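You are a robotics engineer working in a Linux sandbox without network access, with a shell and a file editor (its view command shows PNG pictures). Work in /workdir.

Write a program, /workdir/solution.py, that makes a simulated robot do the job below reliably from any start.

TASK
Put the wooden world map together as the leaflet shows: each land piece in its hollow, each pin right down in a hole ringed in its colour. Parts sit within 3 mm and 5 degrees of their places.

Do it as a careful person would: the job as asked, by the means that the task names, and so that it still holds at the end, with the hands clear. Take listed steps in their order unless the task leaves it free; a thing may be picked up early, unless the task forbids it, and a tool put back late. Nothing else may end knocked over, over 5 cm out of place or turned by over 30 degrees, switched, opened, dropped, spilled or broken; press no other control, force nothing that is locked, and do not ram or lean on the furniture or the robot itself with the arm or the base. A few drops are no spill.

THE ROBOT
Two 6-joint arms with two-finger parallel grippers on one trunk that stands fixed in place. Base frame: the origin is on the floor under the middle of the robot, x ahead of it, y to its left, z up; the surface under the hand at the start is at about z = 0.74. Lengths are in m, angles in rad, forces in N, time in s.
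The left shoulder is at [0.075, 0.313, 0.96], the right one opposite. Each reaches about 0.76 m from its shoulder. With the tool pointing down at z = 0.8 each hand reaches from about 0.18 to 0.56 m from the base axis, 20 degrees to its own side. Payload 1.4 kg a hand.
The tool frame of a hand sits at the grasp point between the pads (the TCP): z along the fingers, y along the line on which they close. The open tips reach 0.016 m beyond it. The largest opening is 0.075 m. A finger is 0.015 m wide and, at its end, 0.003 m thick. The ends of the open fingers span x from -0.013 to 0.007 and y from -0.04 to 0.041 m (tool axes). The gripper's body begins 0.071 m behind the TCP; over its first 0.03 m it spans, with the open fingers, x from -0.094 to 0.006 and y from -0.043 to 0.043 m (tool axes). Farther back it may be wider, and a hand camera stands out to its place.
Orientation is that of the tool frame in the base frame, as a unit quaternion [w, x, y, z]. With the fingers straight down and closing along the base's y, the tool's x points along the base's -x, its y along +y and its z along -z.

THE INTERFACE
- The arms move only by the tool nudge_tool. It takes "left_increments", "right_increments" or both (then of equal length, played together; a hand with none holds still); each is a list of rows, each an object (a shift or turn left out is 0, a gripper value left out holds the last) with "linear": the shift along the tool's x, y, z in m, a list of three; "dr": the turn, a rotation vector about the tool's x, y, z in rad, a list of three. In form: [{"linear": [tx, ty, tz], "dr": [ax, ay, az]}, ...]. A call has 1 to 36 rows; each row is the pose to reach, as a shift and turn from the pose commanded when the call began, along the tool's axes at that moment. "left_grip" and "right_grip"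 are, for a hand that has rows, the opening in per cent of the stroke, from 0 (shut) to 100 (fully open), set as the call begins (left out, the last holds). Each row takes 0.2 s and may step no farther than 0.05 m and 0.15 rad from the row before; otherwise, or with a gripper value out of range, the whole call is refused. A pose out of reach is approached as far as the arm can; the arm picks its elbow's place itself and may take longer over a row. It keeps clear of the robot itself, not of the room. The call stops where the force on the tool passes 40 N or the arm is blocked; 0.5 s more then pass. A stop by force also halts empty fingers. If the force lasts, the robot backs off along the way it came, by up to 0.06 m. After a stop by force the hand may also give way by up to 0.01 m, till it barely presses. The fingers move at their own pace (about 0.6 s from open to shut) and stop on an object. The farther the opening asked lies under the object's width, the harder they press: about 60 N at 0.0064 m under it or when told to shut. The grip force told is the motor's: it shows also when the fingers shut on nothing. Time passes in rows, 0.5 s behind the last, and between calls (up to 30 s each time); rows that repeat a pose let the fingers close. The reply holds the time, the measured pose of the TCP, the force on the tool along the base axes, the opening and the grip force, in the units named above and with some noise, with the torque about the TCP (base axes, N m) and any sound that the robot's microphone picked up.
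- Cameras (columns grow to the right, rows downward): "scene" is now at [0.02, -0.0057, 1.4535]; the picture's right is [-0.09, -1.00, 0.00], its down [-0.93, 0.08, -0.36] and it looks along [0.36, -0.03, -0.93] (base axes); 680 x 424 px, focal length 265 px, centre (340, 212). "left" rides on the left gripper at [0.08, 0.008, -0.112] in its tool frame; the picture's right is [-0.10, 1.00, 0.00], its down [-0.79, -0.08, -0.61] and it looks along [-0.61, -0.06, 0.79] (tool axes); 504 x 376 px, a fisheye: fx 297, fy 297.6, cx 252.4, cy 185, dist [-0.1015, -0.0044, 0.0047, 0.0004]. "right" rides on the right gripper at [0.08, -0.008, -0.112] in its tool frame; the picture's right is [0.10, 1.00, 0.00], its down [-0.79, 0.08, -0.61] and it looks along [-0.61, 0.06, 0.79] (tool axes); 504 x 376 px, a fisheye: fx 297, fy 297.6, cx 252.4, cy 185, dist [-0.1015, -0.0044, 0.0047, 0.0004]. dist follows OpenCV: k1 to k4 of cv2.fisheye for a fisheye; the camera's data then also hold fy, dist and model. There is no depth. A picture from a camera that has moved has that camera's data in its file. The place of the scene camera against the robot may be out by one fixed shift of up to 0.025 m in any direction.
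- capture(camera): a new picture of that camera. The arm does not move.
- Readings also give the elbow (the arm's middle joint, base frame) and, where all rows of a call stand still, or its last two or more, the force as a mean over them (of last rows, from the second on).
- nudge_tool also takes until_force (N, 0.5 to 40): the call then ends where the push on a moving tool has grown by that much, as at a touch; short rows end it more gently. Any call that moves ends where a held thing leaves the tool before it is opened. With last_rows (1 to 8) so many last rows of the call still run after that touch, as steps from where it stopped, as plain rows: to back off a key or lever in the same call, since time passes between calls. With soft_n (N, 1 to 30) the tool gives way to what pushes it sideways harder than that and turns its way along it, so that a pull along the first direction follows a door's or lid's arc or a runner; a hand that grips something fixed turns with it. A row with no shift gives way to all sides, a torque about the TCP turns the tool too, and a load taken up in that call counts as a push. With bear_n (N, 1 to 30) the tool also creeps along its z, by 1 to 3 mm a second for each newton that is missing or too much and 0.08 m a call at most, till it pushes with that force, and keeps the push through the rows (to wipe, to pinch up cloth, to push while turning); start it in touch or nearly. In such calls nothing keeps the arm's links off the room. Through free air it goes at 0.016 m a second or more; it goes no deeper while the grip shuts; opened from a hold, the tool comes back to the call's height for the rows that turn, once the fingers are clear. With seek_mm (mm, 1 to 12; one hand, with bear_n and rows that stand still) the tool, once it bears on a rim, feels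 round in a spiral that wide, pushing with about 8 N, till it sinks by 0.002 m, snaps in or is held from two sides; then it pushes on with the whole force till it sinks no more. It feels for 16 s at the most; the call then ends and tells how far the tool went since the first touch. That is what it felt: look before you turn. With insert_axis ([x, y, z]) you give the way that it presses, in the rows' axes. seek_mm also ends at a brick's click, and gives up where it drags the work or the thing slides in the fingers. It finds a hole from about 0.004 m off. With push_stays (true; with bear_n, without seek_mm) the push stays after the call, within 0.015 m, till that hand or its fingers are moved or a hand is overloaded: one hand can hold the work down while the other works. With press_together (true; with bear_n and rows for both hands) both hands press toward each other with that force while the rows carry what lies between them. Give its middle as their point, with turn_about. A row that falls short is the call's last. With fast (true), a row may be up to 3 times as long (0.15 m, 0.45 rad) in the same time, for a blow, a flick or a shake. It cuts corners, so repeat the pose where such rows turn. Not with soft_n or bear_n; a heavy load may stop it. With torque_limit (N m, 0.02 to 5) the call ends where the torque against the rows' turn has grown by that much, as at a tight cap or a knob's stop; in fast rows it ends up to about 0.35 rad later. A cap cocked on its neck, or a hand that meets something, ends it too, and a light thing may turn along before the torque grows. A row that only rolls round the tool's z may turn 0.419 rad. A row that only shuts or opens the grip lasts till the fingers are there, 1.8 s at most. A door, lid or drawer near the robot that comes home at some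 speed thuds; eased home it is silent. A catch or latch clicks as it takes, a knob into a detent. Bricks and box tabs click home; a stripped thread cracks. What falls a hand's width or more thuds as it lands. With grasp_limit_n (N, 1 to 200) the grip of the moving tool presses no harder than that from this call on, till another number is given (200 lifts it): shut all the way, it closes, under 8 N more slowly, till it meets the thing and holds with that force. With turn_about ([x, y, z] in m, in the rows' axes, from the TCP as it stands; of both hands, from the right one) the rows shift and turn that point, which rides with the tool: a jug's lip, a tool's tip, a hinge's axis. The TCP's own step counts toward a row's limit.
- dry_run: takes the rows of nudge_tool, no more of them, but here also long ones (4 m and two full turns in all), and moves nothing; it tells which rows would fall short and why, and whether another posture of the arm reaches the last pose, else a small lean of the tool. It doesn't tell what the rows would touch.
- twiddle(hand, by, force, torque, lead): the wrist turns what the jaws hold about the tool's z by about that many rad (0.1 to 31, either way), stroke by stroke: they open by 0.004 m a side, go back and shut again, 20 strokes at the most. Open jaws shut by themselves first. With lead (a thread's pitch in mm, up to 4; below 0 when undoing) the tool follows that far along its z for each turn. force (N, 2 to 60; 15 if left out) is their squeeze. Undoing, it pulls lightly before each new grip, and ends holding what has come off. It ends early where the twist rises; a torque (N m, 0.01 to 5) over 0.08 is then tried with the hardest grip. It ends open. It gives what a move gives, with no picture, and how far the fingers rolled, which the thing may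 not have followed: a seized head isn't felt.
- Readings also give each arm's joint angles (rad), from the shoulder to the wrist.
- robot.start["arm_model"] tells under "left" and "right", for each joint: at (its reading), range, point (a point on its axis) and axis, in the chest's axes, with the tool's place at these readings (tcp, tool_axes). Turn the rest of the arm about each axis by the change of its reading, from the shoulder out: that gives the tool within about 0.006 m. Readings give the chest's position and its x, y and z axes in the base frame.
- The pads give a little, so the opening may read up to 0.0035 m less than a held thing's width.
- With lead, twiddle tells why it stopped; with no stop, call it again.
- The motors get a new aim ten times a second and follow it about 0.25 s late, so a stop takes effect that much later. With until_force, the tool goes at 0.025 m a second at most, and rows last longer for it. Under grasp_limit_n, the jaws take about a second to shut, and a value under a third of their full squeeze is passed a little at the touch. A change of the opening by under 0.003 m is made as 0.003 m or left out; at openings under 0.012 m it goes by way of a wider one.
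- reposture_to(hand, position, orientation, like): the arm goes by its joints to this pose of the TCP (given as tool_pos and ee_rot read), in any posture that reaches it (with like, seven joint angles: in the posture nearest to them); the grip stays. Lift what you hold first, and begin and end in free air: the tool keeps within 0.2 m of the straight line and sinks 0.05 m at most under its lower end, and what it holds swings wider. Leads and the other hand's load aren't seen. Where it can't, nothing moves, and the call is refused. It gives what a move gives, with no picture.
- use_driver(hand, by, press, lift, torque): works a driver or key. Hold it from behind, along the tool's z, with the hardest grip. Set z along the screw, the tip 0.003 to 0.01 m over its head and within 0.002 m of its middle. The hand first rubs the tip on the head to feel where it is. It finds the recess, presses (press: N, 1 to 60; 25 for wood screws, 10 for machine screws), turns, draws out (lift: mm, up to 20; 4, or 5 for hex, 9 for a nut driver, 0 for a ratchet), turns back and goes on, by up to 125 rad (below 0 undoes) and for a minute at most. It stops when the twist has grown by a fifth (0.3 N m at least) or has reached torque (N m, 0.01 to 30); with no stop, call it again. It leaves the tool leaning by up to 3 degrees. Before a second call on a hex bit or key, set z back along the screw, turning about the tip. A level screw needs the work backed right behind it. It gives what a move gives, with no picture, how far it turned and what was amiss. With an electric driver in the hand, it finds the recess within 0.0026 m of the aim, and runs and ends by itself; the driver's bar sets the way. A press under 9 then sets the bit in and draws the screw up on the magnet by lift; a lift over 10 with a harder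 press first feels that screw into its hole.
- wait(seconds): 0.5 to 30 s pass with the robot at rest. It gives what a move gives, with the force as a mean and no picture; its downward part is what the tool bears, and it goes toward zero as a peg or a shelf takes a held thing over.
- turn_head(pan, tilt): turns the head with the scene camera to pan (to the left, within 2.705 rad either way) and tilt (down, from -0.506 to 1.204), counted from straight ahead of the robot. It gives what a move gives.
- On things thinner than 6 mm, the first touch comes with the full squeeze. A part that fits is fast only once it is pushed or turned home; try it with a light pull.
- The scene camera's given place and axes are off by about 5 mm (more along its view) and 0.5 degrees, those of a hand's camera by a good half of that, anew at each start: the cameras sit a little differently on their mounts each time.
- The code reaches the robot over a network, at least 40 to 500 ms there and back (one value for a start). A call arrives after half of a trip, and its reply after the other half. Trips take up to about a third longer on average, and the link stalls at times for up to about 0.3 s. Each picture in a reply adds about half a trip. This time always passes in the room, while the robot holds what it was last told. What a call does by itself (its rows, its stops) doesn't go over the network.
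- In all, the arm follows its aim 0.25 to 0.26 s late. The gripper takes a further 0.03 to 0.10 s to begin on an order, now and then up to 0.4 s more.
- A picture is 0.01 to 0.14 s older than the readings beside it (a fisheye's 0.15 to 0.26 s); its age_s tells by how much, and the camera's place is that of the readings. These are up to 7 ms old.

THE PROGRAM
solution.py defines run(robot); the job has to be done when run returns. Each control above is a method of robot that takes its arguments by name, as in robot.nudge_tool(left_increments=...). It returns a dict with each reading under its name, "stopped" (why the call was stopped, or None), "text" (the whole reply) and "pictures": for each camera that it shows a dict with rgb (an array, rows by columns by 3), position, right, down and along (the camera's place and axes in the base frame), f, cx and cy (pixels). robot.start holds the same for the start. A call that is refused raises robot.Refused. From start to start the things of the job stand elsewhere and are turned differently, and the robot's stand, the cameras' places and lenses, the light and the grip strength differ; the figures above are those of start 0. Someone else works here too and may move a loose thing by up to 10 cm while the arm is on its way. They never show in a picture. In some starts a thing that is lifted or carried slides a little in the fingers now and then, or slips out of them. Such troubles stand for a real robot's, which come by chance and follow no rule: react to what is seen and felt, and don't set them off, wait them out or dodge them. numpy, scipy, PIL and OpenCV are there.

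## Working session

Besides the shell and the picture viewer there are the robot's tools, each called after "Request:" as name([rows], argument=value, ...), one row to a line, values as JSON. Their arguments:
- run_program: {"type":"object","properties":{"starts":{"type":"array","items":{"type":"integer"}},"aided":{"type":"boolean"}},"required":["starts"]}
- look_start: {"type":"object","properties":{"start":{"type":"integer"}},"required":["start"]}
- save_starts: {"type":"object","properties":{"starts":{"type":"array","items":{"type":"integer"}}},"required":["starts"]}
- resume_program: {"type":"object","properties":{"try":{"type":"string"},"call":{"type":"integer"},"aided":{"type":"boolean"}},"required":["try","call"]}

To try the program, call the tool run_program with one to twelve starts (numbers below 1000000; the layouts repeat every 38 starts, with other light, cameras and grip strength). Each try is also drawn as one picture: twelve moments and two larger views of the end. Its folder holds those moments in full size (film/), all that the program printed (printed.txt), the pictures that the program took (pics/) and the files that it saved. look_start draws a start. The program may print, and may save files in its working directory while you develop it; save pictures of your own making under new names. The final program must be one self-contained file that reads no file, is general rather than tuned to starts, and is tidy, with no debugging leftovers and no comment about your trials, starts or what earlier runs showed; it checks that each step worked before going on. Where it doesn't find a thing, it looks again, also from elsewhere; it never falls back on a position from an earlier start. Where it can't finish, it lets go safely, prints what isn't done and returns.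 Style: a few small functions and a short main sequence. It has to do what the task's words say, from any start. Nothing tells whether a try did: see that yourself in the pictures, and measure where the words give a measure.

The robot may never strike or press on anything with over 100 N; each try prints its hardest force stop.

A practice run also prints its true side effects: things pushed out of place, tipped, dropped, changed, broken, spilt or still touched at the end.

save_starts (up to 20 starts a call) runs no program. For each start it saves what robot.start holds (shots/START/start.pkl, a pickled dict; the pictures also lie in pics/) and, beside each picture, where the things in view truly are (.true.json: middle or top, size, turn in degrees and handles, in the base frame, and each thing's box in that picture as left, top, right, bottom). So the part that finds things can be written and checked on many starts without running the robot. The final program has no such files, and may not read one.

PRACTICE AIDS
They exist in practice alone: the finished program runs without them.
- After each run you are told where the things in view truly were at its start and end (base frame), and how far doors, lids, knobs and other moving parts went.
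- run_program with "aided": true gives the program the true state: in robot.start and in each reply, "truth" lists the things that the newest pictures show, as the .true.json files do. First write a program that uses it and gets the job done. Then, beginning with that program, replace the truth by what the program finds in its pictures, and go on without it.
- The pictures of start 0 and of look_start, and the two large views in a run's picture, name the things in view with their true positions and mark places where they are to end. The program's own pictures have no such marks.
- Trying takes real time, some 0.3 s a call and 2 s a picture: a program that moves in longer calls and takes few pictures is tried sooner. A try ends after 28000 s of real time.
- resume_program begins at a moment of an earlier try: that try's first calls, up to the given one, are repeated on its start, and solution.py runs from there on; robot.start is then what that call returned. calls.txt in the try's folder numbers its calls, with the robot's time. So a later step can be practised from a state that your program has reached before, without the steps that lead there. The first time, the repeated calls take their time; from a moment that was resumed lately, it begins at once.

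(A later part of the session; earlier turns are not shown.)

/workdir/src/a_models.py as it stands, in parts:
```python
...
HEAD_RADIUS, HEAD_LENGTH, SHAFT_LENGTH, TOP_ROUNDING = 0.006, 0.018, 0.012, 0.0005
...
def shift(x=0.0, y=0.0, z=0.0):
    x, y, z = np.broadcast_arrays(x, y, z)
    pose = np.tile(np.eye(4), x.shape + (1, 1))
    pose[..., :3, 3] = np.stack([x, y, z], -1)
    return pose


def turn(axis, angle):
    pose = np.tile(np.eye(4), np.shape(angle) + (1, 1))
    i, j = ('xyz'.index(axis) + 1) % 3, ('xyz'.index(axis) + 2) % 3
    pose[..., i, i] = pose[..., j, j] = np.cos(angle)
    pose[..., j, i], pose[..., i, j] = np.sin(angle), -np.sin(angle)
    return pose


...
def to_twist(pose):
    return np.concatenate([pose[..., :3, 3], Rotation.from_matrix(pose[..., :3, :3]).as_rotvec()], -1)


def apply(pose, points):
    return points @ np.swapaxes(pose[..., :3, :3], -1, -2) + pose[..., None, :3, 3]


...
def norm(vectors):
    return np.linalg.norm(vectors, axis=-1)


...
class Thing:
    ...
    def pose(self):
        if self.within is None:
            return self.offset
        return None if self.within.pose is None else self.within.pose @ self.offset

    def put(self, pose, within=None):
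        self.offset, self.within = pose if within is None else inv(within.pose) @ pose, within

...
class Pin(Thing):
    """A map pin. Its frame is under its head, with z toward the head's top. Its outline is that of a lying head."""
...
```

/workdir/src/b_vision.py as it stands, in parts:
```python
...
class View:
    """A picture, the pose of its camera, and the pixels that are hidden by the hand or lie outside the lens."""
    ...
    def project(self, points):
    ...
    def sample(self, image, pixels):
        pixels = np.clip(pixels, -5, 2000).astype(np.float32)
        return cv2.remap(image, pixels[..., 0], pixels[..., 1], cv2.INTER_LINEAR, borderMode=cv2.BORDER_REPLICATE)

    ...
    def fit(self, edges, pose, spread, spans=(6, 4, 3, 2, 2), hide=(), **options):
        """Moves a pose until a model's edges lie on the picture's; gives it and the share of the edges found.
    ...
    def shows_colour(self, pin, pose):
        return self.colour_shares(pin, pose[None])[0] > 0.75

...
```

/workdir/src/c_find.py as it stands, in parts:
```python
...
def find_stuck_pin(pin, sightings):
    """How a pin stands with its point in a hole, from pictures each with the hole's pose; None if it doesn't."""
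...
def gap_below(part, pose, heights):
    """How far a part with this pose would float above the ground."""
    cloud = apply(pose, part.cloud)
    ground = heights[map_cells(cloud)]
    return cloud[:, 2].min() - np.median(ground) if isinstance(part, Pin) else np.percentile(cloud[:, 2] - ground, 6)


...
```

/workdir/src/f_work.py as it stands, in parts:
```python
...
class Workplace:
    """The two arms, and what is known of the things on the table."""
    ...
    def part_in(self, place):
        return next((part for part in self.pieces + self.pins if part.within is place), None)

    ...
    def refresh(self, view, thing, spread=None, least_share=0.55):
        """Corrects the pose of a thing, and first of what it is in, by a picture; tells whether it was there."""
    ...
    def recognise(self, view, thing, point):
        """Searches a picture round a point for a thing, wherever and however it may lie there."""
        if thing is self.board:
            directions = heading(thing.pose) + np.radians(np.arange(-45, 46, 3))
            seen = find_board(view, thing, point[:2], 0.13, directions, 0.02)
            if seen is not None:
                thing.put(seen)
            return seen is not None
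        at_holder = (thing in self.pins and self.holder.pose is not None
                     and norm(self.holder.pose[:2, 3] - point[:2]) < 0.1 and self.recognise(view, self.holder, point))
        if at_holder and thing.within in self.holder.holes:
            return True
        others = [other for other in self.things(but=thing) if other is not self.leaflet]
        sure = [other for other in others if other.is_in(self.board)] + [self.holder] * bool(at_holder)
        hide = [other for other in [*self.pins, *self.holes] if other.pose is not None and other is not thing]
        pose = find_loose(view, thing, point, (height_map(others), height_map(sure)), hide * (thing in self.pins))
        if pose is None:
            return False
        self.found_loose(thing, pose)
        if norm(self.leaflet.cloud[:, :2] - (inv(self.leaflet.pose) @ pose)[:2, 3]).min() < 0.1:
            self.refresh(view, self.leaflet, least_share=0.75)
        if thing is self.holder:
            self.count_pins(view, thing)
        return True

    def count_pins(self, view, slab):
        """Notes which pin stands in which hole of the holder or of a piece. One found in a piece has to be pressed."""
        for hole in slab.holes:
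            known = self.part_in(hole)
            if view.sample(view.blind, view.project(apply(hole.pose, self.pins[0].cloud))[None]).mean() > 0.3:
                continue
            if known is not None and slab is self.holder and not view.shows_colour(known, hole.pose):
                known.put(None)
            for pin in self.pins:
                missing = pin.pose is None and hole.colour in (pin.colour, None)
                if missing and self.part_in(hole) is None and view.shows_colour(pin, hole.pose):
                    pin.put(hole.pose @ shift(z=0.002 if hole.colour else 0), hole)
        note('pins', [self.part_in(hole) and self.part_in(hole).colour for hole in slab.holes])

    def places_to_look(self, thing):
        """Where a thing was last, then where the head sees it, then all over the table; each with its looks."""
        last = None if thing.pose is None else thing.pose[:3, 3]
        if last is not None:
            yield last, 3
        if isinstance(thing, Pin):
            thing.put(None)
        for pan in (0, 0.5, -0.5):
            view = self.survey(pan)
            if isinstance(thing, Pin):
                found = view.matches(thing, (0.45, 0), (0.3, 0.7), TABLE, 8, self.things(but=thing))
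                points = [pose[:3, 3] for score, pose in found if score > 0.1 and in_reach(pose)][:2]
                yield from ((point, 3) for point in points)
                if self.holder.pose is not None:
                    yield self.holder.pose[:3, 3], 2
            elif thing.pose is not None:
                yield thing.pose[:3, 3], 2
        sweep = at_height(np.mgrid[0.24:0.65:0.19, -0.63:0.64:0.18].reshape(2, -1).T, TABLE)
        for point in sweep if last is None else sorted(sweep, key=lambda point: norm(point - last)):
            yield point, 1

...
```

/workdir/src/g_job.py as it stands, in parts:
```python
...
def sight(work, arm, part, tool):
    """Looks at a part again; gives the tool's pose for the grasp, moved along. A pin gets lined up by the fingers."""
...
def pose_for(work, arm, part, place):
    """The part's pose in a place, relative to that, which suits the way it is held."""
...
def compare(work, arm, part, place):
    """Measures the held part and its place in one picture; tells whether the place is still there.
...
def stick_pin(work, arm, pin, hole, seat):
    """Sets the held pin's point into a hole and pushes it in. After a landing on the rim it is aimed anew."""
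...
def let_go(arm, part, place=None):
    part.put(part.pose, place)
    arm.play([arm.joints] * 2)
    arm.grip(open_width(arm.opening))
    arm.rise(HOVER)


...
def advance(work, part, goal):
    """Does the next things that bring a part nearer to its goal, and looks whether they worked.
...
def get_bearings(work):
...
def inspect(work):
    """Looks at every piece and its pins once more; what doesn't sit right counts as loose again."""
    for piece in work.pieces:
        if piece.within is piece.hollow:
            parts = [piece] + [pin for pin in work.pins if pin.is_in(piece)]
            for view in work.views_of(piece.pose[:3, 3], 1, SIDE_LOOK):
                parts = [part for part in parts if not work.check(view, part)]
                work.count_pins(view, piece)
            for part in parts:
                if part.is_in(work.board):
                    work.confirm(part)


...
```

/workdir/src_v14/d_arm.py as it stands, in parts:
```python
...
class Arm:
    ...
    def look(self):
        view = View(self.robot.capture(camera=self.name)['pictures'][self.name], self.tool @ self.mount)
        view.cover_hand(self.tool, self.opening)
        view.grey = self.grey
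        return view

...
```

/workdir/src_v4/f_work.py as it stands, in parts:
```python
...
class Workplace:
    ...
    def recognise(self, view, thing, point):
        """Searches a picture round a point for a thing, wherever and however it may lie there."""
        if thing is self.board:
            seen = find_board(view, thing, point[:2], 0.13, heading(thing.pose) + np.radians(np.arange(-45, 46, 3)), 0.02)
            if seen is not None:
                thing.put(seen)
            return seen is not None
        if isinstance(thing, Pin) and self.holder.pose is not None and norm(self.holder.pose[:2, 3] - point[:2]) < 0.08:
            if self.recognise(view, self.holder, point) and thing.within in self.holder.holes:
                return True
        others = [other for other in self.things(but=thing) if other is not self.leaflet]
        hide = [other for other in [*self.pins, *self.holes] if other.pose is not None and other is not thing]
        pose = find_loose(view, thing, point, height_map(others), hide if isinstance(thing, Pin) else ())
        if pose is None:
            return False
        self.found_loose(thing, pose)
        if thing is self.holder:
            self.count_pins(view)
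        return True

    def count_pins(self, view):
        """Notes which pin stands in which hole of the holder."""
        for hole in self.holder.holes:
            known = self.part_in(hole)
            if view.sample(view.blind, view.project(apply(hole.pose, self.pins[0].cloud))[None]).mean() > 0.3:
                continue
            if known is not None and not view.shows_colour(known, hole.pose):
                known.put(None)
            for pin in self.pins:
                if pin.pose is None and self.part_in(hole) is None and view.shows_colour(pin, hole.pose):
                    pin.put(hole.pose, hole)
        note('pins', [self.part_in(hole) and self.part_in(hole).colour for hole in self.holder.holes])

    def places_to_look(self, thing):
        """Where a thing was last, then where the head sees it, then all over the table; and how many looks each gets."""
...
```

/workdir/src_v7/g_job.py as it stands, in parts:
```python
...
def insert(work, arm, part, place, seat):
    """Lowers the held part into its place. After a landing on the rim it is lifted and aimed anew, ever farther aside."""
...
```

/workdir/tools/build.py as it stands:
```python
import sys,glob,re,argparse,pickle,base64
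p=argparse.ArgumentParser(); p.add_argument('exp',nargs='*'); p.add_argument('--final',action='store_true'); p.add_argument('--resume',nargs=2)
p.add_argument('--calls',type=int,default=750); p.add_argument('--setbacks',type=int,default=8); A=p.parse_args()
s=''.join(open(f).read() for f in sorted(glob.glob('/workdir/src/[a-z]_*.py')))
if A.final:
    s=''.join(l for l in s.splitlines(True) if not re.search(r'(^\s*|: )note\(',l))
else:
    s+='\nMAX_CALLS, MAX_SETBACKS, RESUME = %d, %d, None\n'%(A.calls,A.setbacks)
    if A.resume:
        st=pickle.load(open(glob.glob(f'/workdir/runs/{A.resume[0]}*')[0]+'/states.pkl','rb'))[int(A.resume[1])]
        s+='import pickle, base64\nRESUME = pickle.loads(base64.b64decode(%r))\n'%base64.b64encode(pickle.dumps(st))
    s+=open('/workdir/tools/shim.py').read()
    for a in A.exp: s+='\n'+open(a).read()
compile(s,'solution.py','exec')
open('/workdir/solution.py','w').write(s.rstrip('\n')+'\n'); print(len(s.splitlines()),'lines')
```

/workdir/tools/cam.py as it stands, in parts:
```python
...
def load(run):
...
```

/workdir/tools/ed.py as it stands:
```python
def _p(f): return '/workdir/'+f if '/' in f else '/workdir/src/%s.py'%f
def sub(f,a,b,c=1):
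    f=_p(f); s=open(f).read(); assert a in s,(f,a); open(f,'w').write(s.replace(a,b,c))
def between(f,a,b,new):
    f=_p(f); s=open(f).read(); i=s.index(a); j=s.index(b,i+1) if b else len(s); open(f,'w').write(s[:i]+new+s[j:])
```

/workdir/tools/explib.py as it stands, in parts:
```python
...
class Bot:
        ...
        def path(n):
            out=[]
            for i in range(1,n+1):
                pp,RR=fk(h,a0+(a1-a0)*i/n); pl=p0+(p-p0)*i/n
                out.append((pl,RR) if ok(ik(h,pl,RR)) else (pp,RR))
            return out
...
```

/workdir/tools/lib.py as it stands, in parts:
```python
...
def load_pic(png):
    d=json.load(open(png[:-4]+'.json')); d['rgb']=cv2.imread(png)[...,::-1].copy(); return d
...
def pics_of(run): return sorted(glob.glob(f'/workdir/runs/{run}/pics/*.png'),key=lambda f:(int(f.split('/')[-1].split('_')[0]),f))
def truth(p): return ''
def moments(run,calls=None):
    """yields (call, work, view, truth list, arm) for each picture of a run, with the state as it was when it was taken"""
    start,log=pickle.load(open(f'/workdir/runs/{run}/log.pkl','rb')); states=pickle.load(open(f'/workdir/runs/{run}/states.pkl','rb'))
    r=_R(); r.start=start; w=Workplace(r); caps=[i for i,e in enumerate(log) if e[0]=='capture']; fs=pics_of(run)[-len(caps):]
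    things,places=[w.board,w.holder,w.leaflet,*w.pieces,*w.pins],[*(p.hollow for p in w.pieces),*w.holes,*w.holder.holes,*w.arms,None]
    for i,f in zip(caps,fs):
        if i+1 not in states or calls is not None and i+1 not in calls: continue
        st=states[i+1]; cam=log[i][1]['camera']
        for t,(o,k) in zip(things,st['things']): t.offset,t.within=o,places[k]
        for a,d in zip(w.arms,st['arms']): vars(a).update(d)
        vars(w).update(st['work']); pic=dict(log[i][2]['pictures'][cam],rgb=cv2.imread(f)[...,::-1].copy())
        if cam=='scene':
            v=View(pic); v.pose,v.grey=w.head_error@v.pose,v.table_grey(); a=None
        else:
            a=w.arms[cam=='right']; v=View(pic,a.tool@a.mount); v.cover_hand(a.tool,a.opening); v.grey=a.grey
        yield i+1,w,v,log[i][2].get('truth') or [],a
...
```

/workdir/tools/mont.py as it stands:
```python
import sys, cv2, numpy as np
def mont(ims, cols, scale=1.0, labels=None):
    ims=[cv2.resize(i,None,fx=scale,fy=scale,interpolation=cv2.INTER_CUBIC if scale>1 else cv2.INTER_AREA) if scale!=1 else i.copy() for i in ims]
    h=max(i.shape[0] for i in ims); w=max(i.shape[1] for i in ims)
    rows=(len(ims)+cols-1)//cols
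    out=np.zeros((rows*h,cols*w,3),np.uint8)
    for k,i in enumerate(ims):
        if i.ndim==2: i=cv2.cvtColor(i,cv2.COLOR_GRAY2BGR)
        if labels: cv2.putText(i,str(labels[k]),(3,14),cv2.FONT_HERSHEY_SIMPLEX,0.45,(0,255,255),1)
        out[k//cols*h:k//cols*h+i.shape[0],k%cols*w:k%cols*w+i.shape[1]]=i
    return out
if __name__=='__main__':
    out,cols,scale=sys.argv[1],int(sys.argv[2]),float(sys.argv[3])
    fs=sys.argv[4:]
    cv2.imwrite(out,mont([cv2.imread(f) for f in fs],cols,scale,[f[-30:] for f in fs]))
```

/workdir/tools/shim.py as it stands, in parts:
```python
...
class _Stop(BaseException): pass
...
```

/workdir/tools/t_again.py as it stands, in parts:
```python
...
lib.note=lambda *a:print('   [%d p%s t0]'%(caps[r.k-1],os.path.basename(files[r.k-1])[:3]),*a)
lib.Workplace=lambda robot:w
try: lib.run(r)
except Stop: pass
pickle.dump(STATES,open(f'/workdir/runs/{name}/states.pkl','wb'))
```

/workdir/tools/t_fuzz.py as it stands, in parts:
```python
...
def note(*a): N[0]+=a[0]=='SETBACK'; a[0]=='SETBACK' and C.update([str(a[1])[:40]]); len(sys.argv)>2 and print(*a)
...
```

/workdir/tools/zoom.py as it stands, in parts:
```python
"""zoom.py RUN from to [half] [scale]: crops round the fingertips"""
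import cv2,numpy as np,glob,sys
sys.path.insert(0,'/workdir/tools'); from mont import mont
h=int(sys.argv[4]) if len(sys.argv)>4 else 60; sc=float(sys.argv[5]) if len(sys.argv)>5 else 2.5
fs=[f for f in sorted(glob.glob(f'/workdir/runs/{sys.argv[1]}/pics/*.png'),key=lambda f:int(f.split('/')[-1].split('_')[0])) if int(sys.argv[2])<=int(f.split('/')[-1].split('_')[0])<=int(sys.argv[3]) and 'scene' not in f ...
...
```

```bash
cd /workdir && cut -c1-190 runs/059_start731/printed.txt | grep -v "^ *$\|refresh board" | head -48; python tools/zoom.py 059_start731 0 45 90 1.2
```

```text
   [0 p0 t932] BRING blue pin hole in Australia cpu 2
   [2 p1 t935]   refresh Australia 0.91 [ 1.29  0.45 -0.82 -5.63  4.57  4.36] 
   [4 p2 t942]   refresh Australia 0.91 [ -1.    -0.13  -0.3    0.93  -2.5  -11.46] 
   [8 p3 t960]   refresh Australia 0.93 [-0.31 -0.15  0.03  0.05  1.24 -6.89] 
   [8 p3 t960] STUCK share 0.95 height 10.0 tilt 0.00 [0. 0. 1.] T[0.517, 0.252] [0.746, 0.776] t0
   [8 p3 t960] plan blue pin right to hole in Australia [ 0.3  -0.27] cost 0.01 hold 0 lean 0.01 leeway 0.0
   [12 p4 t978]   refresh Australia 1.00 [ 0.23 -0.23  0.45  0.54 -1.45  5.71] 
   [12 p4 t978]   refresh blue pin 1.00 [ 0.05 -1.17 -0.52  1.52  0.89  0.14] 
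   [13 p4 t980] at [-0.28  1.54 -1.86 -5.65 -0.35 -2.31] [-0.5  0.8 -0.4]
   [14 p5 t980]   refresh Australia 1.00 [-0.06  0.02  0.11  0.14 -0.01  4.17] 
   [14 p5 t980]   refresh blue pin 1.00 [ 0.16  0.02 -0.65  0.3  -0.77  0.05] 
   [16 p5 t984] at [ 0.16 -0.    0.3   2.57 -1.43 -0.12] [-0.4  0.6  0.5]
   [17 p5 t986] width 12.0 10.6
   [18 p6 t986]   refresh Australia 1.00 [-0.07  0.06  0.26  0.06  0.48 -4.48] 
   [21 p6 t991] PUSHED 1 [ -0.02  19.47   5.79 -20.7   -0.9    4.07] [-0.2  0.3  3.8] 9
   [23 p7 t992]   refresh blue pin 1.00 [-0.07 -0.37 -0.63  0.14  0.01  0.  ] 
   [23 p7 t992]   refresh Australia 1.00 [ 0.06 -0.12 -0.07 -0.08 -0.41  7.37] 
   [23 p7 t992] INSERT blue pin [-1.72 -0.25  0.81] pushed T[0.3, -0.277] [0.756, 0.786] t0
   [26 p7 t1000] plan blue pin right to hole in Australia [ 0.3  -0.27] cost 0.39 hold 6 lean 0.19 leeway 0.0
   [28 p8 t1002]   refresh Australia 1.00 [-0.01  0.01  0.02  0.15  0.68 -2.27] 
   [29 p8 t1004] at [ 0.91  0.29 -1.14 -0.82  0.2   1.08] [ 0.1  0.2 -0.6]
   [31 p8 t1011] PUSHED 1 [  0.36  19.28  13.42 -51.54   3.3   -0.11] [3.1 0.5 6.7] 24
   [35 p9 t1020]   refresh Australia 1.00 [ 1.24  0.22 -0.53 -1.67  1.69  7.92] 
   [35 p9 t1020]   refresh blue pin 0.98 [ 0.03  0.11 -0.96 -0.39  0.58  0.01] 
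   [35 p9 t1020]   refresh blue pin 0.98 [ 0.05  0.12 -0.86 -0.28  0.62  0.  ] 
   [35 p9 t1020]   refresh blue pin 0.25 [-0.07 -0.21  8.    0.74 -0.26  0.01] LOW
   [35 p9 t1020] CHECK blue pin proud 0.1 T[0.3, -0.277] [0.756, 0.786] t0
   [35 p9 t1020] BRING green pin hole in Asia cpu 3
   [35 p9 t1020] plan green pin left to hole in Asia [ 0.38 -0.25] cost 2.64 hold 7 lean 0.70 leeway 0.0
   [39 p10 t1037]   refresh pin holder 0.92 [  7.33 -10.49  -5.06   5.05 -11.79 -68.49] 
   [39 p10 t1037]   refresh green pin 1.00 [-0.07  0.34 -0.48 -0.88 -0.37 -0.01] 
   [40 p10 t1039] at [-0.72 -0.21 -1.88  0.94  1.5  -4.27] [-1.1  0.7 -0.2]
   [41 p11 t1039]   refresh pin holder 1.00 [ 0.52 -0.61  0.03 -1.77  0.84  1.17] 
   [41 p11 t1039]   refresh green pin 1.00 [ 0.02 -0.2   0.15  0.38  2.09  0.01] 
   [43 p11 t1043] at [-1.27  0.05 -0.35 -4.92 -5.85 -1.74] [-0.9  1.   0.3]
   [44 p11 t1044] width 12.0 10.6
   [45 p12 t1044]   refresh pin holder 1.00 [ 0.09 -0.17 -0.44 -0.42 -1.28  2.45] 
   [48 p13 t1055]   refresh green pin 1.00 [-0.12  0.03  0.18  0.23  0.16 -0.  ] 
   [48 p13 t1055]   refresh Asia 0.98 [ 0.81  0.6  -0.81 -0.79  2.8   6.99] 
   [48 p13 t1055] HOVER green pin sag [ 0.54  0.12 -2.51]
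   [50 p14 t1058]   refresh green pin 0.94 [ 0.16  0.   -0.59  0.75 -0.31 -0.  ] 
   [50 p14 t1058]   refresh Asia 0.98 [ 0.25  0.25 -0.15 -0.34 -0.44  1.58] 
   [50 p14 t1058] INSERT green pin [ 3.43 -0.26 19.29] [-5.61 -2.24  0.48] [0.4 0.  1. ] T[0.387, -0.253] [0.776, 0.806] t0
   [52 p15 t1065]   refresh green pin 0.94 [-0.32  0.03  0.74  0.12 -0.62 -0.  ] 
   [52 p15 t1065]   refresh Asia 0.93 [-0.05 -0.01  0.03 -1.38  0.85  0.37] 
   [52 p15 t1065] INSERT green pin [0.03 0.66 8.14] [-5.15 -0.63  3.31] [ 0.6 -0.7  5.5] T[0.384, -0.251] [0.764, 0.794] t0
   [54 p15 t1074] PUSHED 1 [ 1.29 27.22 23.18 36.07 -7.12 -1.75] [ 2.3 -3.8  3.7] 34
   [56 p16 t1076]   refresh green pin 0.88 [ 0.26 -0.02 -0.55  0.98 -0.14  0.  ] Traceback (most recent call last):
  File "/workdir/tools/zoom.py", line 6, in <module>
    cv2.imwrite('/workdir/v/m.png',mont([(255*(cv2.imread(f)[135-h:135+h,252-h:252+h]/255.)**0.65).astype('uint8') for f in fs],6,sc,[f.split('/')[-1][:-4] for f in fs]))
                                   ~~~~^^^^^^^^^^^^^^^^^^^^^^^^^^^^^^^^^^^^^^^^^^^^^^^^^^^^^^^^^^^^^^^^^^^^^^^^^^^^^^^^^^^^^^^^^^^^^^^^^^^^^^^^^^^^^^^^^^^^^^^^^^^^^^^^^^
  File "/workdir/tools/mont.py", line 4, in mont
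    h=max(i.shape[0] for i in ims); w=max(i.shape[1] for i in ims)
ValueError: max() iterable argument is empty
```

View /workdir/v/m.png

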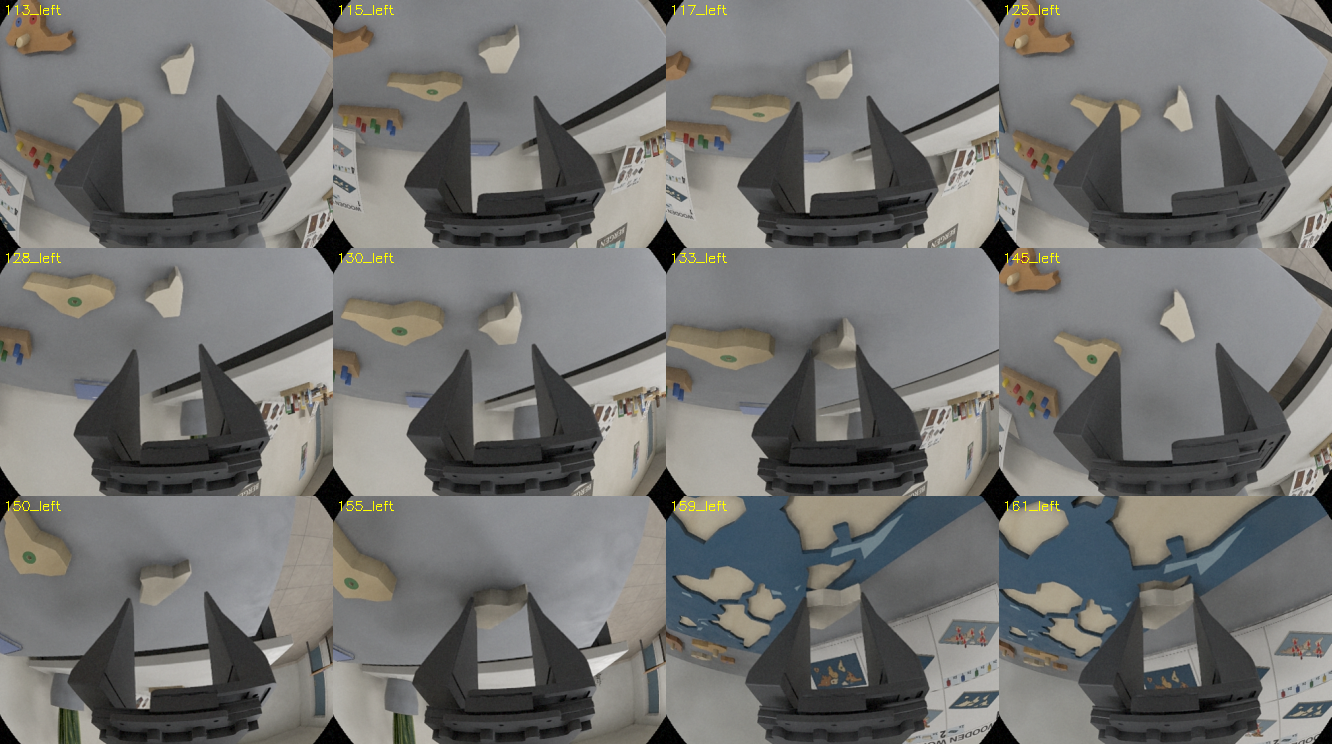

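```bash
cd /workdir && cat > tools/at.py <<'E'
"""at.py RUN x y z from to [maxdist] [every]: crops round a point in all pictures that see it"""
import sys; sys.path.insert(0,'/workdir/tools')
from lib import *
from mont import mont
p=np.array([float(a) for a in sys.argv[2:5]]); ims=[];ns=[]
for f in pics_of(sys.argv[1]):
    k=int(f.split('/')[-1].split('_')[0])
    if 'scene' in f or not int(sys.argv[5])<=k<=int(sys.argv[6]): continue
    v=View(load_pic(f)); u,w=v.project(p).astype(int)
    if norm(v.pose[:3,3]-p)<float(sys.argv[7]) and 170<u<335 and 55<w<200:
        ims.append(cv2.imread(f)[w-55:w+55,u-55:u+55][::-1,::-1].copy()); ns.append(str(k))
e=int(sys.argv[8]) if len(sys.argv)>8 else 1
print(len(ims)); cv2.imwrite('/workdir/v/m.png',mont(ims[::e],10,1.25,ns[::e]))
E
python tools/at.py 054_start731 0.3 -0.276 0.775 640 1300 0.32
```

```text
55
```

View /workdir/v/m.png

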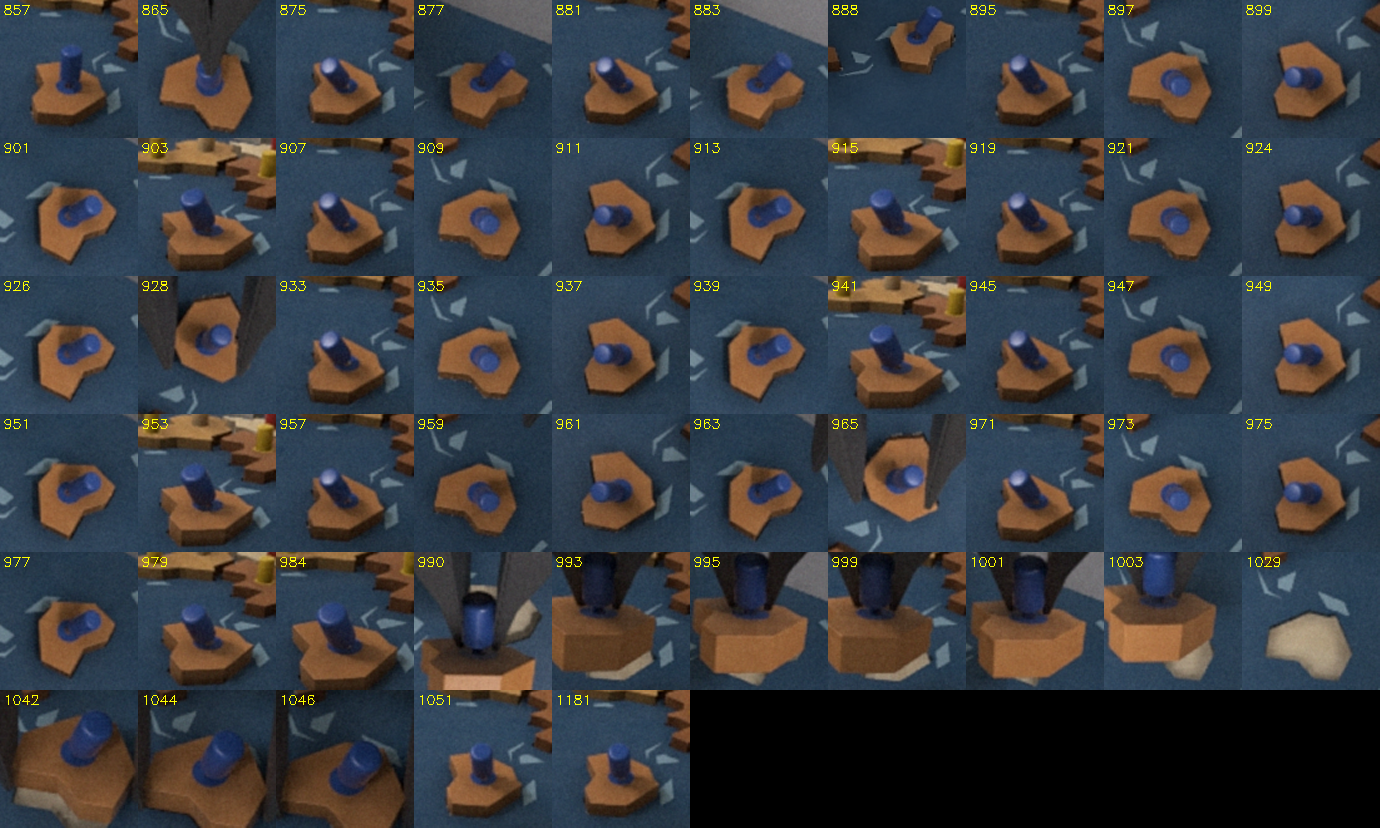

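```bash
cd /workdir && python - <<'E'
import sys; sys.path.insert(0,'tools')
from ed import *
between('f_work',"    def count_pins(self, view, slab):","    def places_to_look(",'''    def count_pins(self, view):
        """Notes which pin stands in which hole of the holder."""
        for hole in self.holder.holes:
            known = self.part_in(hole)
            if view.sample(view.blind, view.project(apply(hole.pose, self.pins[0].cloud))[None]).mean() > 0.3:
                continue
            if known is not None and not view.shows_colour(known, hole.pose):
                known.put(None)
            for pin in self.pins:
                if pin.pose is None and self.part_in(hole) is None and view.shows_colour(pin, hole.pose):
                    pin.put(hole.pose, hole)
        note('pins', [self.part_in(hole) and self.part_in(hole).colour for hole in self.holder.holes])

''')
sub('f_work',"self.count_pins(view, thing)","self.count_pins(view)")
sub('g_job',"                work.count_pins(view, piece)\n","")
E
grep -n "count_pins\|is_stuck\|push_on" src/*.py | cut -c1-120
cat > tools/x_stuck2.py <<'E'
_restore = restore
def restore(w, state):
    _restore(w, state)
    pin = [p for p in w.pins if p.colour == 'blue' and p.within is None][0]
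    pin.last_hole = [h for h in w.holes if h.within.name == 'Australia'][0]
    pin.put(pin.last_hole.pose @ shift(z=0.002), pin.last_hole)
_bring2 = bring
def bring(work, part, goal):
    _bring2(work, part, goal)
    raise _Stop()
E
python tools/build.py tools/x_stuck2.py --resume 054_start731 363 --calls 160 --setbacks 5
```

```text
src/f_work.py:245:            self.count_pins(view)
src/f_work.py:248:    def count_pins(self, view):
src/f_work.py:296:    def is_stuck(self, pin):
src/f_work.py:308:        if isinstance(thing.within, Place) and self.confirm(thing) or thing in self.pins and self.is_s
src/g_job.py:184:def push_on(work, arm, pin, hole):
src/g_job.py:222:    if part_way_in and push_on(work, arm, part, goal):
1916 lines
```

Request:
resume_program(try="054_start731", call=363, aided=true)

```text
start 731: the program ran to its end; ended at 1115 s after 67 calls; force stops 1, the hardest at 43 N; side effects: none; picture: runs/060_start731/film.png
truly, at the start (base frame, m): map board middle [0.362, -0.128, 0.749], turned -93.0 degrees; north america piece middle [0.244, 0.256, 0.756], turned -93.0 degrees; south america piece middle [0.333, 0.38, 0.747], turned -101.0 degrees; greenland piece middle [0.405, 0.214, 0.747], turned 130.0 degrees; africa piece middle [0.364, -0.435, 0.756], turned -76.0 degrees; europe piece middle [0.546, -0.539, 0.747], turned -155.0 degrees; asia piece middle [0.229, -0.484, 0.756], turned -92.0 degrees; australia piece middle [0.533, -0.451, 0.747], turned -116.0 degrees; blue map pin middle [0.518, 0.252, 0.761], turned -82.0 degrees; green map pin middle [0.523, 0.216, 0.761], turned -82.0 degrees; red map pin middle [0.528, 0.181, 0.761], turned -82.0 degrees; yellow map pin middle [0.509, 0.148, 0.746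], turned 6.0 degrees; blue map pin middle [0.554, 0.257, 0.761], turned -82.0 degrees; green map pin middle [0.559, 0.221, 0.761], turned -82.0 degrees; red map pin middle [0.564, 0.186, 0.761], turned -82.0 degrees; yellow map pin middle [0.569, 0.15, 0.761], turned -82.0 degrees
truly, at the end (base frame, m): map board middle [0.362, -0.128, 0.749], turned -93.0 degrees; north america piece middle [0.409, 0.009, 0.77], turned -93.0 degrees; south america piece middle [0.316, -0.05, 0.761], turned -93.0 degrees; greenland piece middle [0.448, -0.072, 0.761], turned -93.0 degrees; africa piece middle [0.343, -0.139, 0.77], turned -93.0 degrees; europe piece middle [0.419, -0.153, 0.761], turned -93.0 degrees; asia piece middle [0.398, -0.249, 0.77], turned -93.0 degrees; australia piece middle [0.299, -0.276, 0.761], turned -93.0 degrees; blue map pin middle [0.517, 0.252, 0.761], turned -82.0 degrees; yellow map pin middle [0.509, 0.148, 0.746], turned 6.0 degrees; blue map pin middle [0.3, -0.277, 0.771], turned -141.0 degrees; map leaflet middle [0.637, -0.143, 0.873], turned -98.0 degrees
                                                                                                                                                                                                                                                                                                                                                                                                                                                                                                                                                                                                                                                                                                                                                                                                                                                                                                                                                                                                                                                                                                                                                                                                                                                                                                                                     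                                                                                                                                                                                                                                                                                                                                                                                                                                                                                                                                                                                                                                                                                                                                                                                                                                                                                                                                                                                                           
real 398 s, cpu 4 s, setbacks 1 undone ['the green pin of South America', 'the red pin of North America', 'the blue pin of North America', 'the red pin of Europe', 'the yellow pin of Africa', 'the yellow pin of Asia', 'the green pin of Asia']
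```

```bash
cd /workdir && cut -c1-170 runs/060_start731/printed.txt | grep -v "^ *$\|refresh board\|refresh Austr\|LOW\| at \[" | head -40
```

```text
   [0 p0 t932] BRING blue pin hole in Australia cpu 1
   [0 p0 t932] plan blue pin right to hole in Australia [ 0.3  -0.27] cost 0.39 hold 6 lean 0.19 leeway 0.0
   [8] STOPPED stopped in row 16 (right hand): the force on the tool passed its limit at 43 N (the readings are from after the stop); the commanded pose is now the measur
   [9 p1 t952] RESYNC 12.4 True
   [13 p2 t958] CHECK blue pin proud None T[0.296, -0.277] [0.76, 0.794] t26
   [15 p3 t965] CHECK blue pin proud None T[0.296, -0.277] [0.76, 0.794] t26
   [19 p5 t975] CHECK blue pin proud None T[0.296, -0.277] [0.76, 0.794] t26
   [21 p6 t982] CHECK blue pin proud None T[0.296, -0.277] [0.76, 0.794] t26
   [25 p7 t999] CHECK blue pin proud None T[0.296, -0.277] [0.76, 0.794] t26
   [25 p7 t999] SETBACK the blue pin doesn't sit right
   [32 p8 t1024] CHECK Australia [-0.22 -1.35  1.07] app 0.6 top 0.5 T[0.299, -0.275] [0.754, 0.768] t0
   [40 p11 t1051] STUCK share 0.83 height 10.0 tilt 0.36 [-0.33  0.12  0.94] T[0.296, -0.277] [0.76, 0.794] t26
   [40 p11 t1051] plan blue pin right to hole in Australia [ 0.3  -0.27] cost 0.92 hold 6 lean 0.04 leeway 0.0
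   [44 p12 t1069]   refresh blue pin 0.70 [  -0.08   -2.05   -0.2  -171.55   36.83    0.64] 
   [46 p13 t1072]   refresh blue pin 1.00 [   0.36    3.29    0.91 -130.14  -61.73    0.13] 
   [49 p13 t1077] width 12.0 11.0
   [53 p14 t1084] PUSHED 1 [ -1.17   8.12   5.78 -54.98 -32.91   5.45] [-2.6  2.3  3.4] 15
   [55 p15 t1086]   refresh blue pin 1.00 [ 0.47 -0.14 -0.29  0.39  0.13 -0.  ] 
   [55 p15 t1086] INSERT blue pin [-1.22  0.48  2.04] pushed T[0.3, -0.277] [0.756, 0.786] t0
   [58 p15 t1093] plan blue pin right to hole in Australia [ 0.3  -0.27] cost 0.40 hold 6 lean 0.20 leeway 0.0
   [63 p16 t1105] PUSHED 1 [ -6.07  18.6   16.06 -58.99   5.43   4.32] [ 3.1 -0.2  4.7] 27
   [67 p17 t1114]   refresh blue pin 0.98 [ 0.04  0.17 -0.97  0.48  0.42 -0.01] 
   [67 p17 t1114]   refresh blue pin 0.98 [ 0.07  0.19 -1.02  0.33  0.51 -0.  ] 
   [67 p17 t1114] CHECK blue pin proud 0.2 T[0.3, -0.277] [0.756, 0.786] t0
BUDGET USED UP
real 398 s, cpu 4 s, setbacks 1 undone ['the green pin of South America', 'the red pin of North America', 'the blue pin of North America', 'the red pin of Europe', 'the y
```

```bash
cd /workdir && cat > /tmp/patch.py <<'E'
s=open('/workdir/tools/t_again.py').read()
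s=s.replace("lib.Workplace=lambda robot:w","""_cp=Workplace.check_piece
def cp(self,view,piece,hollow):
    out=_cp(self,view,piece,hollow)
    for h in piece.holes:
        print('HOLE',h.colour,piece.name,'empty' if self.part_in(h) is None else 'full',end=' '); lib.find_stuck_pin(Pin(h.colour),[(view,h.pose)])
    return out
Workplace.check_piece=cp
lib.Workplace=lambda robot:w""").replace("pickle.dump(STATES","0 and pickle.dump(STATES")
open('/workdir/tools/t_empty.py','w').write(s)
E
python /tmp/patch.py; for s in 723 742 739 735 730 729; do echo 054_start$s; done | OMP_NUM_THREADS=1 xargs -P 2 -I{} sh -c 'python tools/t_empty.py {} 9999 2>&1 | grep "^HOLE\|Error" > v/e_{}.txt'; python - <<'E'
import glob,re,collections
D=collections.defaultdict(list)
for f in glob.glob('/workdir/v/e_054*.txt'):
    for l in open(f):
        m=re.match(r'HOLE (.*?) (empty|full).*share ([\d.]+) height ([\d.]+)',l)
        if m: D[m[2],m[1]].append(m[3]+('/'+m[4][:-2] if m[2]=='full' else ''))
        else: print(l[:100])
for k in sorted(D): print(k,' '.join(D[k]))
E
cat > tools/x_deep.py <<'E'
def _run(robot):
    global lower
    work = Workplace(robot); get_bearings(work)
    arm = work.arms[0]; pin = work.part_in(arm); hole = [h for h in work.holes if h.within.name == 'Australia'][0]
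    _lower = lower
    def lower(arm, part, target, heights, force=0.0):
        _lower(arm, part, target, [heights[0] - 0.002] if len(heights) == 1 else heights, force)
    seat = pose_for(work, arm, pin, hole); compare(work, arm, pin, hole)
    stick_pin(work, arm, pin, hole, seat); let_go(arm, pin, hole); advance(work, pin, hole)
E
python tools/build.py tools/x_deep.py --resume 054_start731 245 --calls 60 --setbacks 3
```

```text
('empty', 'blue Australia') 0.46 0.83 0.32 0.74 0.55 0.50
('empty', 'blue North America') 0.40 0.71 0.34 0.58 0.24 0.62
('empty', 'green Asia') 0.56 0.54 0.58 0.53 0.57 0.50
('empty', 'green South America') 0.51 0.45 0.45 0.47 0.53 0.58
('empty', 'red Europe') 0.51 0.49 0.52 0.46 0.50 0.49
('empty', 'red North America') 0.66 0.68 0.67 0.64 0.64 0.67
('empty', 'yellow Africa') 0.83 0.92 0.86 0.86 0.86 0.62
('empty', 'yellow Asia') 0.76 0.90 0.81 0.86 0.82 0.78
('full', 'blue Australia') 0.76/10 0.89/10
('full', 'blue North America') 0.79/10 0.72/8 0.77/10
('full', 'green Asia') 0.89/10 0.92/10
('full', 'green South America') 0.84/8 0.81/8 0.85/10
('full', 'red Europe') 0.84/10 0.80/10
('full', 'red North America') 0.91/10 0.88/10 1.00/10
('full', 'yellow Africa') 0.97/10 0.97/10
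('full', 'yellow Asia') 1.00/10 1.00/10
1915 lines
```

Request:
resume_program(try="054_start731", call=245, aided=true)

```text
start 731: the program ran to its end; ended at 673 s after 24 calls; force stops 0; side effects: none; picture: runs/061_start731/film.png
truly, at the start (base frame, m): map board middle [0.362, -0.128, 0.749], turned -93.0 degrees; north america piece middle [0.244, 0.256, 0.756], turned -93.0 degrees; south america piece middle [0.333, 0.38, 0.747], turned -101.0 degrees; greenland piece middle [0.405, 0.214, 0.747], turned 130.0 degrees; africa piece middle [0.364, -0.435, 0.756], turned -76.0 degrees; europe piece middle [0.546, -0.539, 0.747], turned -155.0 degrees; asia piece middle [0.229, -0.484, 0.756], turned -92.0 degrees; australia piece middle [0.533, -0.451, 0.747], turned -116.0 degrees; blue map pin middle [0.518, 0.252, 0.761], turned -82.0 degrees; green map pin middle [0.523, 0.216, 0.761], turned -82.0 degrees; red map pin middle [0.528, 0.181, 0.761], turned -82.0 degrees; yellow map pin middle [0.509, 0.148, 0.746], turned 6.0 degrees; blue map pin middle [0.554, 0.257, 0.761], turned -82.0 degrees; green map pin middle [0.559, 0.221, 0.761], turned -82.0 degrees; red map pin middle [0.564, 0.186, 0.761], turned -82.0 degrees; yellow map pin middle [0.569, 0.15, 0.761], turned -82.0 degrees
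truly, at the end (base frame, m): map board middle [0.362, -0.128, 0.749], turned -93.0 degrees; north america piece middle [0.409, 0.009, 0.77], turned -93.0 degrees; south america piece middle [0.316, -0.05, 0.761], turned -93.0 degrees; greenland piece middle [0.448, -0.072, 0.761], turned -93.0 degrees; africa piece middle [0.343, -0.139, 0.77], turned -93.0 degrees; europe piece middle [0.419, -0.153, 0.761], turned -93.0 degrees; asia piece middle [0.398, -0.249, 0.77], turned -93.0 degrees; australia piece middle [0.3, -0.276, 0.761], turned -93.0 degrees; yellow map pin middle [0.509, 0.148, 0.746], turned 6.0 degrees; blue map pin middle [0.301, -0.276, 0.771], turned -144.0 degrees; map leaflet middle [0.637, -0.143, 0.873], turned -98.0 degrees
                                                                                                                                                                                                                                                                                                                                                                                                                                                                                                                                                                                                                                                                                                                                                                                                                                                                                                                                                                                                                                                                                                                                                                                                                                                                                                                                                                                                                                                                                                                                                                                                                                                                                                 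                                                                                                                                                                                                                                                                                                                                                                                                                                                                                                                                                                                                                                               
real 223 s, cpu 3 s, setbacks 0 undone ['the green pin of South America', 'the red pin of North America', 'the blue pin of North America', 'the red pin of Europe', 'the yellow pin of Africa', 'the yellow pin of Asia', 'the green pin of Asia']
```

```bash
cd /workdir && grep "INSERT\|CHECK" runs/061_start731/printed.txt | cut -c1-150; cp src_v14/b_vision.py src/b_vision.py && python - <<'E'
import sys; sys.path.insert(0,'tools')
from ed import *
between('c_find',"def find_stuck_pin(","def gap_below(",'''def agreement(view, pin, pose):
    """How well a pin's outline and colour in a picture agree with a pose."""
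    found, share = view.fit(pin.edges, pose, [0.0005] * 3 + [0.005] * 3 + [0.5], (3, 2))
    return share * view.shows_colour(pin, found) - 50 * norm((found - pose)[:3, 3])


def find_stuck_pin(pin, sightings):
    """How a pin stands with its point in a hole, from pictures each with the hole's pose; None if it doesn't."""
    height, roll, pitch = np.mgrid[0.002:0.011:0.002, -0.48:0.5:0.08, -0.48:0.5:0.08].reshape(3, -1)
    offsets = shift(z=height - SHAFT_LENGTH) @ turn('x', roll) @ turn('y', pitch) @ shift(z=SHAFT_LENGTH)
    offsets = offsets[np.hypot(roll, pitch) < 70 * height]
    scores = [np.mean([agreement(view, pin, pose @ offset) for view, pose in sightings]) for offset in offsets]
    note('STUCK score %.2f' % max(scores), to_twist(offsets[np.argmax(scores)] @ shift(z=-SHAFT_LENGTH))[2:5] * [1000, 1, 1] + [12, 0, 0], truth(pin))
    return offsets[np.argmax(scores)] if max(scores) > 0.65 else None


''')
E
cat > tools/t_stuck.py <<'E'
import sys,time; sys.path.insert(0,'/workdir/tools')
import lib
from lib import *
lib.note=print
for run,calls in (('059_start731',(2,4,8)),('060_start731',(13,15,25))):
    start,log=pickle.load(open(f'/workdir/runs/{run}/log.pkl','rb')); S=pickle.load(open(f'/workdir/runs/{run}/states.pkl','rb'))
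    caps=[i+1 for i,e in enumerate(log) if e[0]=='capture']; files=pics_of(run)[-len(caps):]
    class R: pass
    R.start=start; w=Workplace(R); sight=[]
    for c in calls:
        st=S[c]; things,places=[w.board,w.holder,w.leaflet,*w.pieces,*w.pins],[*(p.hollow for p in w.pieces),*w.holes,*w.holder.holes,*w.arms,None]
        for t,(o,k) in zip(things,st['things']): t.offset,t.within=o,places[k]
        for a,d in zip(w.arms,st['arms']): vars(a).update(d)
        f=files[caps.index(c)]; a=w.arms['right' in f]; R.capture=lambda camera:dict(pictures={camera:load_pic(f)})
        v=a.look(); sight.append((v,{h:h.pose for h in w.holes if w.refresh(v,h)}))
    for h in w.holes:
        s=[(v,p[h]) for v,p in sight if h in p]
        if len(s)>1: t=time.time(); print('HOLE',h.name,h.colour,len(s),end=' '); lib.find_stuck_pin(Pin(h.colour),s); print('HOLE time %.1f'%(time.time()-t))
E
python tools/t_stuck.py 2>&1 | grep -v refresh
for s in 723 742; do echo 054_start$s; done | OMP_NUM_THREADS=1 xargs -P 2 -I{} sh -c 'python tools/t_empty.py {} 9999 2>&1 | grep "^HOLE\|Error" > v/f_{}.txt'; cat v/f_054*.txt | sed 's/\[[0-9]* p[0-9]* t0\] STUCK//; s/HOLE//' | tr -s ' ' | sort | paste - -
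```

```text
   [3 p2 t611] INSERT blue pin [ 2.07 -0.74 12.08] [ 1.03 -5.    4.2 ] [ 0.4 -2.7  0.2] T[0.302, -0.278] [0.768, 0.798] t0
   [5 p3 t617] INSERT blue pin [0.29 0.57 9.  ] [-0.51 -4.01  1.67] [-0.2  0.4  3.1] T[0.301, -0.276] [0.765, 0.795] t0
   [9 p4 t628] INSERT blue pin [ 0.23 -0.23 -0.23] pushed T[0.301, -0.276] [0.756, 0.786] t0
   [24 p6 t673] CHECK blue pin proud 0.0 T[0.301, -0.276] [0.756, 0.786] t0
HOLE hole in Australia blue 3 STUCK score 0.85 [6. 0. 0.] 
HOLE time 5.6
HOLE hole in Europe red 3 STUCK score -0.00 [ 8.   -0.16  0.  ] 
HOLE time 4.8
HOLE hole in Africa yellow 3 STUCK score 0.32 [ 8.    0.48 -0.08] 
HOLE time 5.4
HOLE hole in Asia yellow 3 STUCK score 0.27 [10.    0.47 -0.39] 
HOLE time 4.8
HOLE hole in Asia green 3 STUCK score 0.00 [10.   -0.24 -0.16] 
HOLE time 5.6
HOLE hole in Australia blue 3 STUCK score 0.75 [8.   0.4  0.16] 
HOLE time 5.7
HOLE hole in Europe red 3 STUCK score -0.00 [10.   -0.16  0.  ] 
HOLE time 4.8
HOLE hole in Africa yellow 3 STUCK score 0.32 [ 8.    0.48 -0.08] 
HOLE time 5.2
HOLE hole in Asia yellow 3 STUCK score 0.17 [10.    0.48 -0.31] 
HOLE time 5.1
HOLE hole in Asia green 3 STUCK score -0.00 [10.    0.    0.08] 
HOLE time 5.6
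 blue Australia empty score 0.00 [ 6. -0.24 -0.32] 	 blue Australia empty score 0.00 [ 8. -0.48 -0.08] 
 blue Australia full score 0.76 [2. 0. 0.08] 	 blue Australia full score 0.80 [2. 0. 0.08] 
 blue North America empty score 0.00 [ 6. -0.08 0.4 ] 	 blue North America empty score 0.00 [ 6. -0.24 0.32] 
 blue North America full score 0.85 [ 2. 0.08 -0.08] 	 blue North America full score 0.86 [ 2. 0.08 -0.08] 
 green Asia empty score 0.00 [ 6. -0.16 -0.32] 	 green Asia empty score 0.00 [ 6. -0.32 0.24] 
 green Asia full score 0.80 [2. 0.08 0.08] 	 green Asia full score 0.83 [2. 0.08 0. ] 
 green South America empty score 0.00 [ 6. -0.32 0. ] 	 green South America empty score 0.00 [ 8. -0.16 -0.4 ] 
 green South America full score 0.84 [4. 0.16 0.16] 	 green South America full score 0.85 [ 2. 0.08 -0.08] 
 red Europe empty score -0.00 [ 6. -0.24 -0.08] 	 red Europe empty score 0.00 [ 6. -0.4 0. ] 
 red Europe full score 0.83 [2. 0.08 0.08] 	 red Europe full score 0.86 [ 2. 0.08 -0.08] 
 red North America empty score -0.00 [ 2. -0.08 0. ] 	 red North America empty score -0.00 [10. -0.32 0.08] 
 red North America full score 0.85 [ 2. 0.08 -0.08] 	 red North America full score 0.91 [ 2. 0.08 -0.08] 
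 yellow Africa empty score 0.42 [10. 0.48 0.31] 	 yellow Africa empty score 0.54 [10. 0.47 -0.39] 
 yellow Africa full score 0.74 [10. 0.32 0.24] 	 yellow Africa full score 0.77 [10. 0.32 -0.4 ] 
 yellow Asia empty score 0.00 [ 6. -0.24 -0.24] 	 yellow Asia empty score 0.00 [ 6. -0.24 -0.32] 
 yellow Asia full score 0.71 [2. 0.08 0.08] 	 yellow Asia full score 0.73 [2. 0.08 0.08] 
```

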